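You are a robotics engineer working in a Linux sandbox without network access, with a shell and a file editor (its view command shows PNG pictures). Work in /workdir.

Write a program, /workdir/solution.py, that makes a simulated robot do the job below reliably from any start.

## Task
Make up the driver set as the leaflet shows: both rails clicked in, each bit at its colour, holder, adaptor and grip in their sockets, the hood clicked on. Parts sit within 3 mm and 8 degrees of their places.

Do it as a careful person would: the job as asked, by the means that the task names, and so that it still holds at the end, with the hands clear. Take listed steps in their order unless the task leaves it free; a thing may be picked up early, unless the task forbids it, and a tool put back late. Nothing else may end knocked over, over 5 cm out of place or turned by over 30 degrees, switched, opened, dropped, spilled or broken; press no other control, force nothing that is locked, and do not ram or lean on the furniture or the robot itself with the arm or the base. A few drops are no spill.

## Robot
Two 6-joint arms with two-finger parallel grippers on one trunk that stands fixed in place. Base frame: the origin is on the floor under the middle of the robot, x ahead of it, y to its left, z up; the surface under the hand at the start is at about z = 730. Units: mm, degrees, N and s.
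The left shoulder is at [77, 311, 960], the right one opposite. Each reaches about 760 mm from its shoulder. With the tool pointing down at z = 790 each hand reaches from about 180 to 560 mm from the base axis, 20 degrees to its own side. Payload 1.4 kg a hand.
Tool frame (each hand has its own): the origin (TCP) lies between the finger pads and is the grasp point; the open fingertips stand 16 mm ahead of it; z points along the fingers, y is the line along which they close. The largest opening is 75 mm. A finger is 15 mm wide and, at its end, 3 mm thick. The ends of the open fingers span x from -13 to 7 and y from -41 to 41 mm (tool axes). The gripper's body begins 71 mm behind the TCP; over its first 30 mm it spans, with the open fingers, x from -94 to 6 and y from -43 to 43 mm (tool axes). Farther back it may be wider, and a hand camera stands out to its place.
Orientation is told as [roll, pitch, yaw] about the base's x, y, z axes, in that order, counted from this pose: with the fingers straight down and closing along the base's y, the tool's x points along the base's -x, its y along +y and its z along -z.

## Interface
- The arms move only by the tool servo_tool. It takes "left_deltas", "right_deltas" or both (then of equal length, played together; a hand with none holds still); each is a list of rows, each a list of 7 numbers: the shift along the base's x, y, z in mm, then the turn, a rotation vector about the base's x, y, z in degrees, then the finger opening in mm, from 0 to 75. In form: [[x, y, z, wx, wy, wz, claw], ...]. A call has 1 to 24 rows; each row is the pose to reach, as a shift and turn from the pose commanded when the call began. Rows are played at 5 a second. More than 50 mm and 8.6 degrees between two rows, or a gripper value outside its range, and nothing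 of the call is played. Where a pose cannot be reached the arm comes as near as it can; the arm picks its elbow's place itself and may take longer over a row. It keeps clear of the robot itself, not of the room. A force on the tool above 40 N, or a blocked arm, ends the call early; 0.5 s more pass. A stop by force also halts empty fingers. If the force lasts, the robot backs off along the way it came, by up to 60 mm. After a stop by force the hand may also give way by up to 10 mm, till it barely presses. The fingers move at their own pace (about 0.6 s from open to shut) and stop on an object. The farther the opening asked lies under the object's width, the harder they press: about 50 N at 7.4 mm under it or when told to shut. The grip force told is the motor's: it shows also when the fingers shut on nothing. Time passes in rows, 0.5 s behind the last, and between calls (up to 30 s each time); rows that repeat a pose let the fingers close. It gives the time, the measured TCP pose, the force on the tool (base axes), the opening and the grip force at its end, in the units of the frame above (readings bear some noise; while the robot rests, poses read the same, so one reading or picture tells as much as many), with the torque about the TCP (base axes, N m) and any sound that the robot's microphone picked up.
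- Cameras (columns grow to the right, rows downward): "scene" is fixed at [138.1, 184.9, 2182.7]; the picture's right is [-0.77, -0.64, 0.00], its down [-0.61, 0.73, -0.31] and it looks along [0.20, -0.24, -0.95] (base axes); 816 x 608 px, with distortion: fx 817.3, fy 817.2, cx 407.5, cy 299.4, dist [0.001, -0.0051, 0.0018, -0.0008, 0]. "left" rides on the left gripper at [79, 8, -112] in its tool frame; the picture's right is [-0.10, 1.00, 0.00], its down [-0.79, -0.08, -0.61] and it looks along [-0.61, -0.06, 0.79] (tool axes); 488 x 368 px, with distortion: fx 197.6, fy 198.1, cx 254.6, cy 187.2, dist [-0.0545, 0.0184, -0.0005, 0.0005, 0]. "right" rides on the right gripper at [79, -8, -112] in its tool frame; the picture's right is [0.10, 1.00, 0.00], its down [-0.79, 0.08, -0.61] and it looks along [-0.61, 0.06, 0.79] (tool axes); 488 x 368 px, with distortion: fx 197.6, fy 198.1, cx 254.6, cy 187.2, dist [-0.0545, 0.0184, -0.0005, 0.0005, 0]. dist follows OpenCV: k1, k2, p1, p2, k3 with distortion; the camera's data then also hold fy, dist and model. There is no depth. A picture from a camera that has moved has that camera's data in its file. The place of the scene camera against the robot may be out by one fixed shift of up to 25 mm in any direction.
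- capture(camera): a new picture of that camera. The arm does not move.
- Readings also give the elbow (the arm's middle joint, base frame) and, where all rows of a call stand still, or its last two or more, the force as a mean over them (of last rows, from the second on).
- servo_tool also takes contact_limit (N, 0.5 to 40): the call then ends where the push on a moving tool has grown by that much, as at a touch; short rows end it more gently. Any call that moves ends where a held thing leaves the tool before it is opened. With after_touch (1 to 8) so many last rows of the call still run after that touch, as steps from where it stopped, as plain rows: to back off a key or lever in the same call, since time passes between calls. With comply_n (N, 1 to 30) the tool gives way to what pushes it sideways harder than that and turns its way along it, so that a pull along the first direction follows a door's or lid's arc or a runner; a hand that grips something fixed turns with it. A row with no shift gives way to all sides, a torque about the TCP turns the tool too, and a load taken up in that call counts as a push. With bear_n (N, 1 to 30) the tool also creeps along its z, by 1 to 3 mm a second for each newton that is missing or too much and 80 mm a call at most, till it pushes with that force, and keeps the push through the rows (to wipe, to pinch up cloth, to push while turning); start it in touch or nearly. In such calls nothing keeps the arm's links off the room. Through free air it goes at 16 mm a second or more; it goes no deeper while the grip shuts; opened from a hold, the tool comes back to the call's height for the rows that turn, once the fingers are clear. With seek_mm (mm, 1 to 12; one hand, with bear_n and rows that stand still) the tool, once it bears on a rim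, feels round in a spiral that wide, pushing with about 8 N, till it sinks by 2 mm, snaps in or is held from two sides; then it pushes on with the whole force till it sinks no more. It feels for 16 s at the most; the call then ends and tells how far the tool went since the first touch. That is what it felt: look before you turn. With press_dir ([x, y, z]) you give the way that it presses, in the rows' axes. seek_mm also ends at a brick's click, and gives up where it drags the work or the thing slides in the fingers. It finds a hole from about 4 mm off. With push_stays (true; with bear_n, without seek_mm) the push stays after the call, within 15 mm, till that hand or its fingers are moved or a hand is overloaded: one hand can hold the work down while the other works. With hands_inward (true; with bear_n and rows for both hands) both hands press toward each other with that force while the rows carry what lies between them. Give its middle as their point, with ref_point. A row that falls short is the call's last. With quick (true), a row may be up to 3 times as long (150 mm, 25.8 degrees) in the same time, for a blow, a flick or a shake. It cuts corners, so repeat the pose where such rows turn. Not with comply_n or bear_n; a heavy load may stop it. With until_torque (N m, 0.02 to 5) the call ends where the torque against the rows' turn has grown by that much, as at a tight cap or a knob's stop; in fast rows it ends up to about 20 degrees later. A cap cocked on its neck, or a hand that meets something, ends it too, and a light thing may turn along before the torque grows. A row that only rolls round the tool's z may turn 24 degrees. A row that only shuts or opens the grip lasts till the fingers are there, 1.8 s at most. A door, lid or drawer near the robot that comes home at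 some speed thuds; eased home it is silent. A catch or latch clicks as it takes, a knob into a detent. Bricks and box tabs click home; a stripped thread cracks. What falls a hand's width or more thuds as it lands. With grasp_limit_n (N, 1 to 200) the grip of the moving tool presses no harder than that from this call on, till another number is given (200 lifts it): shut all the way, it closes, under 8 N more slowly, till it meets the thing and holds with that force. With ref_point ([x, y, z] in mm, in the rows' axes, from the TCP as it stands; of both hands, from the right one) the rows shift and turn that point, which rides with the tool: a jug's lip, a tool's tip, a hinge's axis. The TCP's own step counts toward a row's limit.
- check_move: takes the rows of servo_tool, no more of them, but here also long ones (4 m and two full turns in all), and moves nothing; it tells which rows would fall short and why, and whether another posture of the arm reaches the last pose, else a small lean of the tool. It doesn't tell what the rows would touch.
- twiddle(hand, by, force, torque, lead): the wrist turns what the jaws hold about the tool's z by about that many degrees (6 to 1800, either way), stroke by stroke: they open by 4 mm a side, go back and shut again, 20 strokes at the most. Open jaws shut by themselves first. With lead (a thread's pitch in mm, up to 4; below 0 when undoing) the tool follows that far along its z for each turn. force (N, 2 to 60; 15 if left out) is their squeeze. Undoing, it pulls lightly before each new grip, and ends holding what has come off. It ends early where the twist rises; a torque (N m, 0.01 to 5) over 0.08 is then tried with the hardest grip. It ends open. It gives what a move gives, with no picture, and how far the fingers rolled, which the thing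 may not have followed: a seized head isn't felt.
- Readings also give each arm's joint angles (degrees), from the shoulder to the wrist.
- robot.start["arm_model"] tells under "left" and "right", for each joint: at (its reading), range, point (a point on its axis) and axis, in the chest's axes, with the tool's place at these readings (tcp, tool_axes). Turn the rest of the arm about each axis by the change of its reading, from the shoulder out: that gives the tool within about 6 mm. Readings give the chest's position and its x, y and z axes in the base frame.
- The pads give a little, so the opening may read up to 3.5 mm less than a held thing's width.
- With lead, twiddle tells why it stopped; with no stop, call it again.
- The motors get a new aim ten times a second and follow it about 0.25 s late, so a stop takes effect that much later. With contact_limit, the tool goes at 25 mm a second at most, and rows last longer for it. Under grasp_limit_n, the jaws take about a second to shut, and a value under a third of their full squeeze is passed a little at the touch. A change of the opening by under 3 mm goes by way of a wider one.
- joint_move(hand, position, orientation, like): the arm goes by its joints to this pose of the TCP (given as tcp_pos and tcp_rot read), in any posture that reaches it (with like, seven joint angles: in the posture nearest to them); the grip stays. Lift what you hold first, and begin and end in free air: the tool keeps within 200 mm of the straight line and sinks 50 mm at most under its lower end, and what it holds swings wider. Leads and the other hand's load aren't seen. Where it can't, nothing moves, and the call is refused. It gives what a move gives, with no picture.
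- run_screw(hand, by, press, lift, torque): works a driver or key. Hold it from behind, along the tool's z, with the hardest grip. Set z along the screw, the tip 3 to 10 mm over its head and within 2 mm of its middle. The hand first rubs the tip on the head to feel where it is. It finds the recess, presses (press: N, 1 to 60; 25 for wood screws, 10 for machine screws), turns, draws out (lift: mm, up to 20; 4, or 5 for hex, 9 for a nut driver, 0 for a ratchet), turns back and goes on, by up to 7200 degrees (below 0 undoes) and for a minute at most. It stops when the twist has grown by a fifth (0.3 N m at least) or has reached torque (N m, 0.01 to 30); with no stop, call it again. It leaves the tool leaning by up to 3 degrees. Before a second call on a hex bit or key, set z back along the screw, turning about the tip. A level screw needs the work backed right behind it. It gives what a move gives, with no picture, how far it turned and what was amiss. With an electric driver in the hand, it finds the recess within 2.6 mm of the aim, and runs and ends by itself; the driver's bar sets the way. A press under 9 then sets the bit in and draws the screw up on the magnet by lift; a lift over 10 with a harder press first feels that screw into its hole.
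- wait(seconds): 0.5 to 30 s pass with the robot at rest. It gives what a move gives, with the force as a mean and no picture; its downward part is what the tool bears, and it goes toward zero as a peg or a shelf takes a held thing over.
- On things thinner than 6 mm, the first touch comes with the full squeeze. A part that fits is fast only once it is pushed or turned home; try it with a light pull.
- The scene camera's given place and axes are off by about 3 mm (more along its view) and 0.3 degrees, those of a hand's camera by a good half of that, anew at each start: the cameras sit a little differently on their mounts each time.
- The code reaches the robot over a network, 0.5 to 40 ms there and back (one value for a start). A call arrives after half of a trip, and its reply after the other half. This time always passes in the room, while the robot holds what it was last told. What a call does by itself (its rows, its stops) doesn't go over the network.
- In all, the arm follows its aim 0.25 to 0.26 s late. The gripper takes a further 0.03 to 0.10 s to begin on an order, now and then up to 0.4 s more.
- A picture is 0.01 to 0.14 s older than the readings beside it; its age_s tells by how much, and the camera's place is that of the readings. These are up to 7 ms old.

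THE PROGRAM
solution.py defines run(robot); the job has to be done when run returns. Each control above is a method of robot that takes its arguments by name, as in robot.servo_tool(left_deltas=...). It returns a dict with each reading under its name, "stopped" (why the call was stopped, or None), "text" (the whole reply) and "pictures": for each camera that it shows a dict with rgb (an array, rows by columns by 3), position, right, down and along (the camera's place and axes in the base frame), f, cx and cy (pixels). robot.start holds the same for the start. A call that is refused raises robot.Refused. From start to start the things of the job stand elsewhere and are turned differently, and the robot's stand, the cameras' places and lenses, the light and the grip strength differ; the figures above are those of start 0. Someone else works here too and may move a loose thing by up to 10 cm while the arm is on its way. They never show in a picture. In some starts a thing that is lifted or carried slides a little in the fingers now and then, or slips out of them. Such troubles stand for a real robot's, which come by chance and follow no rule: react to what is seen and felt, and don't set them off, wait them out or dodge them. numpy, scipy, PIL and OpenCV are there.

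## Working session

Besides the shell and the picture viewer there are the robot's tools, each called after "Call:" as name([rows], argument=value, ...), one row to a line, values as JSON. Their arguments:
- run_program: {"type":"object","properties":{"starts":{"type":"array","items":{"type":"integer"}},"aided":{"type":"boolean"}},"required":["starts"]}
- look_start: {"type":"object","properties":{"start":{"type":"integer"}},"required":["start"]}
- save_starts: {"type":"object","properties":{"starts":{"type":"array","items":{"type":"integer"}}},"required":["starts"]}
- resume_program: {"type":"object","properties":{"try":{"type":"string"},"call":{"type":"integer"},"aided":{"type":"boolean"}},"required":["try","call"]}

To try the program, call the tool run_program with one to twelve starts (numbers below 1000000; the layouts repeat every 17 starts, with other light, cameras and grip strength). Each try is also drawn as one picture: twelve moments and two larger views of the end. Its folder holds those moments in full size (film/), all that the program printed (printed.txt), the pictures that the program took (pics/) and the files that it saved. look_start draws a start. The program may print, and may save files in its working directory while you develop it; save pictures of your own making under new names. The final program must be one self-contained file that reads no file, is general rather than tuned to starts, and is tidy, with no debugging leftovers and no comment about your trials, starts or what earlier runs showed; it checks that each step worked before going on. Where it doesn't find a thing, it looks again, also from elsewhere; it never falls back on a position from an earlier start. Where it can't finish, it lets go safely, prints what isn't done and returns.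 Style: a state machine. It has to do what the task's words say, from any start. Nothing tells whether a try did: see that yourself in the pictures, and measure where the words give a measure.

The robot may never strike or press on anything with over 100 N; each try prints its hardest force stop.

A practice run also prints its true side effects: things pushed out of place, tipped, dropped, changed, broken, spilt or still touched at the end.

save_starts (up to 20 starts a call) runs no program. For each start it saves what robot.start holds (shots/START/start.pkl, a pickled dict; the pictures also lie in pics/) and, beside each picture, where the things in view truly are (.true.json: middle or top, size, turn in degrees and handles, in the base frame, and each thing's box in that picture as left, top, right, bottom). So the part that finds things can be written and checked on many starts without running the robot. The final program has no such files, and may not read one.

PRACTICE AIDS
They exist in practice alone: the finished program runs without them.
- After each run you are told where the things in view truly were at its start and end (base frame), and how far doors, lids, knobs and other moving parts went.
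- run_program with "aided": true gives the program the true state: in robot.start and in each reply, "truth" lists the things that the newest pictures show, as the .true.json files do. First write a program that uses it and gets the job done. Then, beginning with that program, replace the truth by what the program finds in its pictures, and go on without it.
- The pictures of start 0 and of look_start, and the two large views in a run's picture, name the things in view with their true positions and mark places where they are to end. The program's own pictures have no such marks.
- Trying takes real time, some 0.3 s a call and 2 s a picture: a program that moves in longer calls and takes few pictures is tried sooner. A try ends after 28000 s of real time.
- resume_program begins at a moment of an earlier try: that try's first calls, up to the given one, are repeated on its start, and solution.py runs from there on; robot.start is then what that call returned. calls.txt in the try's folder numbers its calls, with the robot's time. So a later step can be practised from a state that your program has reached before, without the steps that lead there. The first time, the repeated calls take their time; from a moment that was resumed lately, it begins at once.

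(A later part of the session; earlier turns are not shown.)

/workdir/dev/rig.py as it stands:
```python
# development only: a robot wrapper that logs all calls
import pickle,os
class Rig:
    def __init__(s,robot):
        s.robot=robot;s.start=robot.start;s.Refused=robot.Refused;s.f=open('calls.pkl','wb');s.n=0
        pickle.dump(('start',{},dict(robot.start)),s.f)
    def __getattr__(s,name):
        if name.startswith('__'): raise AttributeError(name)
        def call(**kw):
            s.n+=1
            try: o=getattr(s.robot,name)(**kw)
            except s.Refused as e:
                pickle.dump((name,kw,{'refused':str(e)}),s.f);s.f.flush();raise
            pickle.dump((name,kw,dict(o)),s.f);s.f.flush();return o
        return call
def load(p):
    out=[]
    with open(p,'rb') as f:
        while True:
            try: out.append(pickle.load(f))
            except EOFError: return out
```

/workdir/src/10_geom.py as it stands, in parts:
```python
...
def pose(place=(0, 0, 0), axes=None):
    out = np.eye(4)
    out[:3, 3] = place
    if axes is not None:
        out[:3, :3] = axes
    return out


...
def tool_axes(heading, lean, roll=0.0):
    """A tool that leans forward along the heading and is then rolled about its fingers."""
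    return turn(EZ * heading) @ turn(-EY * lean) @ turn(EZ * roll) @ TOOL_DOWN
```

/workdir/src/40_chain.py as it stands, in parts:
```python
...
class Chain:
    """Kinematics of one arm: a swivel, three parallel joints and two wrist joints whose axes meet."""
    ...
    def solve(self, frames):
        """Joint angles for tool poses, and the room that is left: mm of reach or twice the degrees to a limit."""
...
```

```bash
cd /workdir; cat dev/t13.py dev/t15.py dev/t16.py dev/show.py dev/ov.py dev/mont.py dev/calls.py dev/t12.py; cat solution.py; ls shots | head -30; ls v
```

```text
from lib import *
def leaflet_shape(w=420,l=297,t=26):
    c,s=np.cos(np.radians(t)),np.sin(np.radians(t))
    ring=np.array([(0,0),(l*s,l*c),(l*s+1,l*c),(l*s+1,0)])
    return Shape([Piece(*[np.c_[ring[:,0],[y]*4,ring[:,1]] for y in(-w/2,w/2)],(150,150,150),(215,210,195))])
def sweep(view,bodies,body,frames,blur):
    e=Edges(view,bodies,spacing=6.);sl=slope_images(view,blur)
    out=[]
    for ch in np.array_split(frames,len(frames)//2000+1):
        m=(inverse(view.camera)@ch).astype(np.float32)
        pts=np.einsum('fab,nb->fna',m[:,:3,:3],e.local.astype(np.float32))+m[:,None,:3,3]
        out.append(edge_score(sl,e,view.pixels(pts)))
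    out=np.concatenate(out);body.frame=frames[out.argmax()];return out.max()
def grid(xs,ys,z,yaws):
    x,y,a=[g.ravel() for g in np.meshgrid(xs,ys,yaws)]
    f=np.tile(np.eye(4),(len(x),1,1));f[:,:3,:3]=Rotation.from_rotvec(np.radians(a)[:,None]*EZ).as_matrix();f[:,:3,3]=np.c_[x,y,x*0+z];return f
ims=[]
for s in range(17):
    st=pickle.load(open(f'/workdir/shots/{s}/start.pkl','rb'));v=View(st['pictures']['scene']);t0=time.time()
    b=Body(Shape(board_shape().pieces+case_shape().pieces[:9]),pose((500,-50,740)))
    sc=sweep(v,[b],b,grid(np.arange(380,620,6.),np.arange(-260,200,6.),740,[-4,-2,0,2,4]),3.)
    f0=b.frame;b.play=np.array([5,5,5,.1,.1,1]);search(v,[b],b);b.play=np.array([15,15,15,.3,.3,1]);fit([v],[b],(4,2,1.5))
    t1=time.time();v.frame=pose((*CASE[s],740))@inverse(b.frame)@v.frame;e=step_between(pose((*CASE[s],740)),b.frame);b.frame=pose((*CASE[s],740));b.play=None;b.used=False
    lf=Body(leaflet_shape(),pose((CASE[s][0]+220,CASE[s][1],730)))
    sl=sweep(v,[b,lf],lf,grid(CASE[s][0]+np.arange(180,300,4.),CASE[s][1]+np.arange(-150,150,4.),730,np.arange(-10,11,2)),2.)
    lf.play=np.array([5,5,.1,.1,3,2]);fit([v],[b,lf],(4,2,1.5))
    print(s,'%.2f'%sc,e,'%.2f %.1fs'%(b.match,t1-t0),'leaf %.2f %.2f'%(sl,lf.match),step_between(b.frame,lf.frame))
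    if s in(0,9,13,16): ims.append(overlay(v,[b,lf],1,None,False))
mont(ims,2,1,'/workdir/v/a.png')
from show import *
from rig import load
def data(run,tags,every=1):
    S=shots(run);C=load(f'/workdir/runs/{run}/calls.pkl');s0=int(run.split('start')[1])%17
    for s in [s for s in S if s[0] in tags][::every]: yield run,s,C[s[11]][2]['truth'],s0
TN={'rail':'bit rail','holder':'silver bit holder','adaptor':'gold socket adaptor','grip':'stubby grip','hood':'clear hood'}
D=[]
for r in('012_start7','012_start27'): D+=list(data(r,('tour','drop'),2))
for r in('010_start6','010_start11','010_start16','011_start13','011_start4'): D+=list(data(r,('','over')))
P=[p for p in set_of_parts()][1:];rows=[]
for run,s,T,s0 in D:
    v=asview(s);c=CASE[s0]+(740,);b=Body(board_shape(),pose(c));cs=Body(case_shape(),s[10]);B=[b,cs,Body(finger_shape(s[7]),np.eye(4),on_hand=True)]
    t0=time.time();F=Finder(v,B,Relief(b,B[:2]));t1=time.time()
    for p in P:
        tr=[np.array(t['centre']) for t in T if t['name']==TN.get(p.name,p.name.replace(' bit',' collar bit'))]
        vis=[t for t in tr if v.inside(v.project(t)) and F.open[tuple(v.project(t)[::-1].astype(int))] and length(t-v.camera[:3,3])<400]
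        fr=None
        if isinstance(p,Peg) and p.lead_in and not '012' in run and p.name!='adaptor': fr=level_poses(np.c_[RACK_HOLES+STAND_HOLES,[0]*10]+c,[0])
        r=F.spot(p,fr);e=min([length(carry(r.frame,p.middle)-t) for t in tr]+[999]) if r else None
        rows.append((run,s[11],p.name,bool(vis),e,r and (r.colour,r.match,r.sight,r.seen,length(r.frame[:3,3]-v.camera[:3,3]))))
print(len(D),t1-t0,time.time()-t1);pickle.dump(rows,open('/workdir/v/det.pkl','wb'))
from lib import *
rows=pickle.load(open('/workdir/v/det.pkl','rb'))
f=lambda r:'%d/%d'%(100*r[5][0],100*r[5][1])
for n in dict.fromkeys(r[2] for r in rows):
    R=[r for r in rows if r[2]==n];g=[r for r in R if r[5] and r[4]<8];b=[r for r in R if r[5] and r[4]>=8]
    print(n,'hit',len(g),'missed',sum(r[3] and not(r[5] and r[4]<8) for r in R),'worst',[f(r) for r in sorted(g,key=lambda r:r[5][1]+.5*min(r[5][0],1))[:6]],'false',len(b),[f(r)+'(%d)'%r[4] for r in sorted(b,key=lambda r:-r[5][1]-.5*min(r[5][0],1))[:6]])
from lib import *
def shots(run): return pickle.load(open(f'/workdir/runs/{run}/shots.pkl','rb'))
def asview(s):
    v=View.__new__(View);v.image=s[2].astype(np.float32);v.f,v.centre,v.frame,v.mount=s[3:7];v.valid=np.zeros(v.image.shape[:2],bool);v.valid[12:-12,12:-12]=1;v.play=None;return v
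def img(s,scale=2,crop=None,gamma=.7):
    im=(255*(s[2]/255)**gamma).astype(np.uint8)[::-1,::-1,::-1]
    if crop: im=im[crop[1]:crop[3],crop[0]:crop[2]]
    return cv2.resize(np.ascontiguousarray(im),None,fx=scale,fy=scale,interpolation=cv2.INTER_CUBIC)
if __name__=='__main__':
    S=shots(sys.argv[1])
    if len(sys.argv)==2: print([(i,s[0],round(s[8],2)) for i,s in enumerate(S)])
    else:
        ks=eval(sys.argv[2]);sc=float(sys.argv[3]);crop=eval(sys.argv[5]) if len(sys.argv)>5 else None
        mont([img(S[k],sc,crop) for k in ks],int(sys.argv[4]),1,'/workdir/v/a.png',[f'{k} {S[k][0]}' for k in ks])
def bodies(s,c):
    import x3
    sh=lambda n:rail_shape() if 'rail' in n else bit_shape(COLOURS[n]) if n in COLOURS else globals()[n+'_shape']()
    return [Body(board_shape(),pose(c)),Body(case_shape(),s[10]),Body(finger_shape(s[7]),np.eye(4),on_hand=True)]+[Body(sh(n),f,on_hand=h) for n,f,h in s[9]]
from show import *
S=shots(sys.argv[1]);c=CASE[int(sys.argv[1].split('start')[1])%17]+(740,);ks=eval(sys.argv[2]);sc=int(sys.argv[3]);crop=eval(sys.argv[5])
mont([overlay(asview(S[k]),bodies(S[k],c),sc,crop) for k in ks],int(sys.argv[4]),1,'/workdir/v/a.png',[f'{k} {S[k][0]}' for k in ks])
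import cv2,numpy as np,sys
def mont(ims,cols,scale=1,out='/workdir/v/m.png',labels=None,rot=False):
    ims=[cv2.resize(i,None,fx=scale,fy=scale,interpolation=cv2.INTER_CUBIC) if scale!=1 else i.copy() for i in ims]
    if rot: ims=[np.ascontiguousarray(i[::-1,::-1]) for i in ims]
    h=max(i.shape[0] for i in ims);w=max(i.shape[1] for i in ims)
    rows=(len(ims)+cols-1)//cols
    M=np.zeros((rows*h,cols*w,3),np.uint8)
    for k,i in enumerate(ims):
        i=np.ascontiguousarray(i)
        if labels: cv2.putText(i,str(labels[k]),(4,16),0,0.55,(0,255,255),2)
        M[k//cols*h:k//cols*h+i.shape[0],k%cols*w:k%cols*w+i.shape[1]]=i
    cv2.imwrite(out,M)
from lib import *
from rig import load
C=load(f'/workdir/runs/{sys.argv[1]}/calls.pkl');a,b=int(sys.argv[2]),int(sys.argv[3])
for i,(n,kw,o) in enumerate(C):
    if a<=i<=b and n!='capture' and 'text' in o:
        side=kw.get('hand') or ('left' if 'left_deltas' in kw else 'right')
        t=o['text'].split('chest axes')[-1].split('\n',1);t=t[1].replace('\n',' | ')[:150] if len(t)>1 else ''
        print(i,n[:5],side[0],o['t'],len(kw.get(side+'_deltas',[])),o[side+'_tcp_pos'],o[side+'_contact_force'],o[side+'_opening'],t)
from t7 import *
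for s in range(17):
    T=truth(s);cx,cy=CASE[s]
    o=[]
    for x in T:
        n=x['name']
        if n in('bit rail','clear hood','gold socket adaptor','stubby grip') or 'leaflet' in n:
            o.append('%s(%d,%d,z%d,%d%s)'%(n.split()[-1][:4],x['centre'][0]-cx,x['centre'][1]-cy,x['foot_top_z'][0]-740,x['yaw'],',T%d'%x['tilt'] if x.get('tilt') else ''))
    print(s,CASE[s],' '.join(o))
print(set(x['name'] for s in range(17) for x in truth(s)))
print([x for x in truth(1) if 'leaf' in x['name'] or 'case' in x['name'] or 'board' in x['name']])
import sys;sys.path.insert(0,'/workdir/dev')
from x4 import *
def run(robot):
    x=Y(robot);L,R,c,P=x.L,x.R,x.c,x.P;k=int(os.getcwd().split('start')[1])
    L.move(pose(c+(0,130,150),tool_axes(-25,15)));x.calib(L);x.look(L)
    def touch(at,R_,z0,tag):
        L.claw=12.;x.over(L,pose(c+at,R_),z0+25,z=860);x.look(L);L.move(pose(c+at+(0,0,z0+6),R_),pace=.3);x.look(L)
        zs=[]
        for i in range(3):
            T=shifted(L.true,(0,0,-12 if i==0 else -5));L.follow(L.line(L.angles,L.angles_for(T)),pace=.08,rest=False);L.send([L.command]*2);x.look(L,tag);zs.append((round(L.true[2,3]-740-at[2],1),round(L.force[2],1)))
        L.send(L.within_limits([L.angles]*2));x.look(L,tag)
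        P(tag,np.array(zs).tolist(),'relaxed %.1f'%(L.true[2,3]-740-at[2]),'up in tool',L.true[2,:3].round(3).tolist(),L.opening,'%.2f'%x.board.match,'sd',np.sqrt(np.diag(x.v.spread))[:3])
    if k in(1,18):
        for h,l in((-60,0),(-60,15),(-60,30),(-60,45)): touch(np.array((-70,135,0)),tool_axes(h,l),16,'lean%d'%l)
        for l in(-15,-30,-38): touch(np.array((-125,200,-10)),tool_axes(-45,l),16,'lean%d'%l)
        for t in(25,45): touch(np.array((110,300,0)),tool_axes(0,t,-90),17,'tilt%d'%t)
        touch(np.array((120,370,0)),tool_axes(0,68),45,'camera')
    else:
        for n,at in(('red',(110,230)),('yellow',(-70,140)),('white',(100,330)),('green',(0,30)),('blue',(-130,250)),('orange',(0,130)),('purple',(0,-20)),('pink',(40,70))):
            x.pick(L,n,lambda f:pose(f[:3,3]+(0,0,39),tool_axes(-10,20)),12,play=(.4,.4,.05,1,1,.1),up=65)
            L.move(pose(c+(*at,105),tool_axes(-15,20)));x.look(L);x.release(L,30);del x.parts[n];x.robot.wait(seconds=2);L.move(pose(c+(at[0]+20,at[1],120),tool_axes(-15,10)));x.look(L,'drop');P('DROP',n,at,x.truth(L,n),x.say(L))
        for at,h in(((40,250),0),((-40,250),0),((20,50),-30),((60,150),-60)): L.move(pose(c+(*at,120),tool_axes(h,10)));x.look(L,'tour')
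    L.move(shifted(L.true,(0,0,60)));x.dump()
0
1
10
11
12
13
14
15
16
2
3
4
5
6
7
8
9
P.pkl
P2.pkl
PF.pkl
a.png
b.png
det.pkl
g0.png
g1.png
g2.png
g3.png
leaf.png
loc.pkl
s0.png
```

View /workdir/start0/pics/000_scene.png

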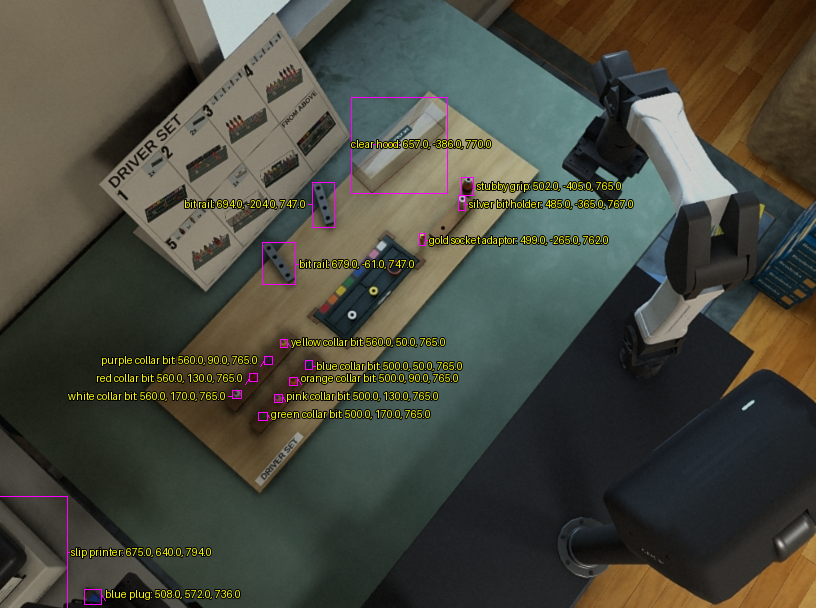

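```bash
cd /workdir; df -h . | tail -1; du -sh runs; ls runs/011_start4 runs/011_start4/pics | head -24; cat > /tmp/q.py <<'E'
import sys;sys.path.insert(0,'/workdir/dev')
from lib import *
from rig import load
seen=set()
for r in ('010_start16','011_start4','012_start7','011_start13'):
    C=load(f'/workdir/runs/{r}/calls.pkl')
    for n,kw,o in C:
        if 'text' in o and n!='start':
            t=o['text']
            if 'heard' in t or o.get('stopped'):
                k=(n,[l for l in t.split('\n') if 'heard' in l].__repr__(),str(o.get('stopped'))[:150],o.get('heard').__repr__())
                if k not in seen: seen.add(k);print(k)
print(C[5][2].keys());print(C[0][2].keys())
st=C[0][2];c=Chain(st,'left');print(c.low,c.high,c.shoulder)
F=np.tile(pose((400,100,800),tool_axes(0,10)),(200000,1,1));t=time.time();c.solve(F);print(time.time()-t)
E
python3 /tmp/q.py; grep -n "place(\|bring(" runs/01[01]*/solution.py 2>/dev/null | head
```

```text
/dev/vda        252G  2.7G   79G   4% /
1.2G	runs
runs/011_start4:
calls.pkl
calls.txt
film
film.png
out.txt
pics
printed.txt
shots.pkl
solution.py

runs/011_start4/pics:
000_left.json
000_left.png
000_right.json
000_right.png
000_scene.json
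000_scene.png
003_right.json
003_right.png
005_right.json
005_right.png
006_right.json
006_right.png
('servo_tool', '[]', 'stopped in row 9 (right hand): the force on the tool passed its limit at 40 N (the readings are from after the stop); the commanded pose is now the me', 'None')
('servo_tool', "['heard: snap']", 'None', "'snap'")
('servo_tool', "['heard: thud']", 'None', "'thud'")
dict_keys(['stopped', 'text', 'taken', 'truth', 'pictures'])
dict_keys(['stopped', 'text', 't', 'left_tcp_pos', 'left_tcp_rot', 'left_contact_force', 'left_moment', 'left_opening', 'left_finger_force', 'left_joint angles', 'left_elbow', 'right_tcp_pos', 'right_tcp_rot', 'right_contact_force', 'right_moment', 'right_opening', 'right_finger_force', 'right_joint angles', 'right_elbow', 'chest position', 'chest axes', 'truth', 'pictures', 'arm_model'])
[-148.  -88.    2.  -88.    2. -118.] [173. 118. 175.  88. 178. 118.] [ 60.  299.9 919. ]
0.21088385581970215
runs/010_start11/solution.py:8:        x.bring(R,G,depth,W);e=x.where(R,G)
runs/010_start11/solution.py:28:    x.bring(R,G,6.2+(0),(1,1,.3,.6,1.2,1.5),up=3);e=x.where(R,G)
runs/010_start16/solution.py:8:        x.bring(R,G,depth,W);e=x.where(R,G)
runs/010_start16/solution.py:28:    x.bring(R,G,6.2+(0),(1,1,.3,.6,1.2,1.5),up=3);e=x.where(R,G)
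runs/010_start6/solution.py:8:        x.bring(R,G,depth,W);e=x.where(R,G)
runs/010_start6/solution.py:28:    x.bring(R,G,6.2+(0),(1,1,.3,.6,1.2,1.5),up=3);e=x.where(R,G)
runs/010_start9/solution.py:8:        x.bring(R,G,depth,W);e=x.where(R,G)
runs/010_start9/solution.py:28:    x.bring(R,G,6.2+(0),(1,1,.3,.6,1.2,1.5),up=3);e=x.where(R,G)
runs/011_start13/solution.py:8:        x.bring(R,G,depth,W);e=x.where(R,G)
runs/011_start13/solution.py:20:    x.bring(R,G,6.2+(0),(1,1,.3,.6,1.2,1.5),up=3);e=x.where(R,G)
```

```bash
cd /workdir; cat > /tmp/q.py <<'E'
import sys;sys.path.insert(0,'/workdir/dev')
from lib import *
from rig import load
for r in ('010_start16','012_start1','012_start18'):
    C=load(f'/workdir/runs/{r}/calls.pkl')
    for n,kw,o in C:
        if o.get('stopped'): print(r,o['stopped'])
E
python3 /tmp/q.py; sed -n 1,45p runs/011_start13/solution.py; grep -h "rail" runs/00[789]_start11/solution.py | head -8; cat runs/011_start4/pics/003_right.json
```

```text
010_start16 stopped in row 9 (right hand): the force on the tool passed its limit at 40 N (the readings are from after the stop); the commanded pose is now the measured one
import sys;sys.path.insert(0,'/workdir/dev')
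from x4 import *
def run(robot):
    x=Y(robot);L,R,c,P=x.L,x.R,x.c,x.P;k=int(os.getcwd().split('start')[1])
    R.move(pose(c+(0,-130,150),tool_axes(25,15)));x.calib(R);x.look(R)
    W=(1,1,.3,.25,.25,.15)
    def peg(name,tname,G,depth,claw,twist):
        x.bring(R,G,depth,W);e=x.where(R,G)
        x.go(R,(-e[0],-e[1],-6,0,0,0),1);e=x.rep(R,G,'down')
        for i in range(6):
            if e[2]<depth-4.2: break
            x.go(R,(-e[0],-e[1],-2,0,0,twist),3);e=x.rep(R,G,'twist')
        x.go(R,(-e[0],-e[1],-e[2]-1,0,0,0),3);e=x.rep(R,G,'deep')
        x.leave(R,G,claw,tname)
    x.pick(R,'adaptor',lambda f:pose(f[:3,3]+(0,0,36),tool_axes(20,20)),13,play=(1,1,.05,.1,.1,.1))
    peg('adaptor','adaptor',lambda:x.case.frame@pose((SOCKET_X,0,PLATE),turn(EZ*(0 if k==13 else -180))),13,22,8)
    h=x.parts['hood'];R.move(pose(c+(60,-200,150),tool_axes(60,15)));x.look(R)
    x.pick(R,'hood',lambda f:f@pose((0,0,48),tool_axes(0,10))@pose((0 if k==13 else 15,0,0)),58,up=80,rise=40)
    G=lambda:x.case.frame@pose((LIP_X,0,PLATE),turn(EZ*90))
    x.bring(R,G,6.2+(0),(1,1,.3,.6,1.2,1.5),up=3);e=x.where(R,G)
    x.go(R,(*-e[:2],-6,*-e[3:]),1);e=x.rep(R,G,'down')
    for F in(3,6,10,16): x.go(R,(*-e[:2],-3,*-e[3:]),F);e=x.rep(R,G,'F%d'%F)
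    x.leave(R,G,75,'hood')
    for n,k,ds in (('bit rail',1,[((20,0,50),25,45),((0,0,45),-10,35)]),('gold socket adaptor',0,[((35,0,75),15,45)]),('stubby grip',0,[((35,0,75),-5,45)]),('silver bit holder',0,[((35,0,78),5,45)]),('clear hood',0,[((-40,0,75),0,35),((-30,40,70),0,45),((-10,0,110),-20,10)])):
    r=x.find('bit rail',0);p=np.array(r['centre']);P(r)
    x.pick(L,'rail1',lambda f:f@pose((0,0,19),tool_axes(180,25)),16)
    P(x.truth(L,'rail'))
    x.pick(L,'rail1',lambda f:f@pose((0,0,25),tool_axes(180,25)),16)
    P(x.truth(L,'rail'))
{"position": [375.3, -262.4, 977.9], "right": [-0.5057, 0.8622, -0.0285], "down": [0.5129, 0.3272, 0.7937], "along": [0.6937, 0.3867, -0.6077], "f": 197.6, "cx": 254.6, "cy": 187.2, "fy": 198.1, "dist": [-0.0545, 0.0184, -0.0005, 0.0005, 0], "model": "radial", "age_s": 0.113}
```

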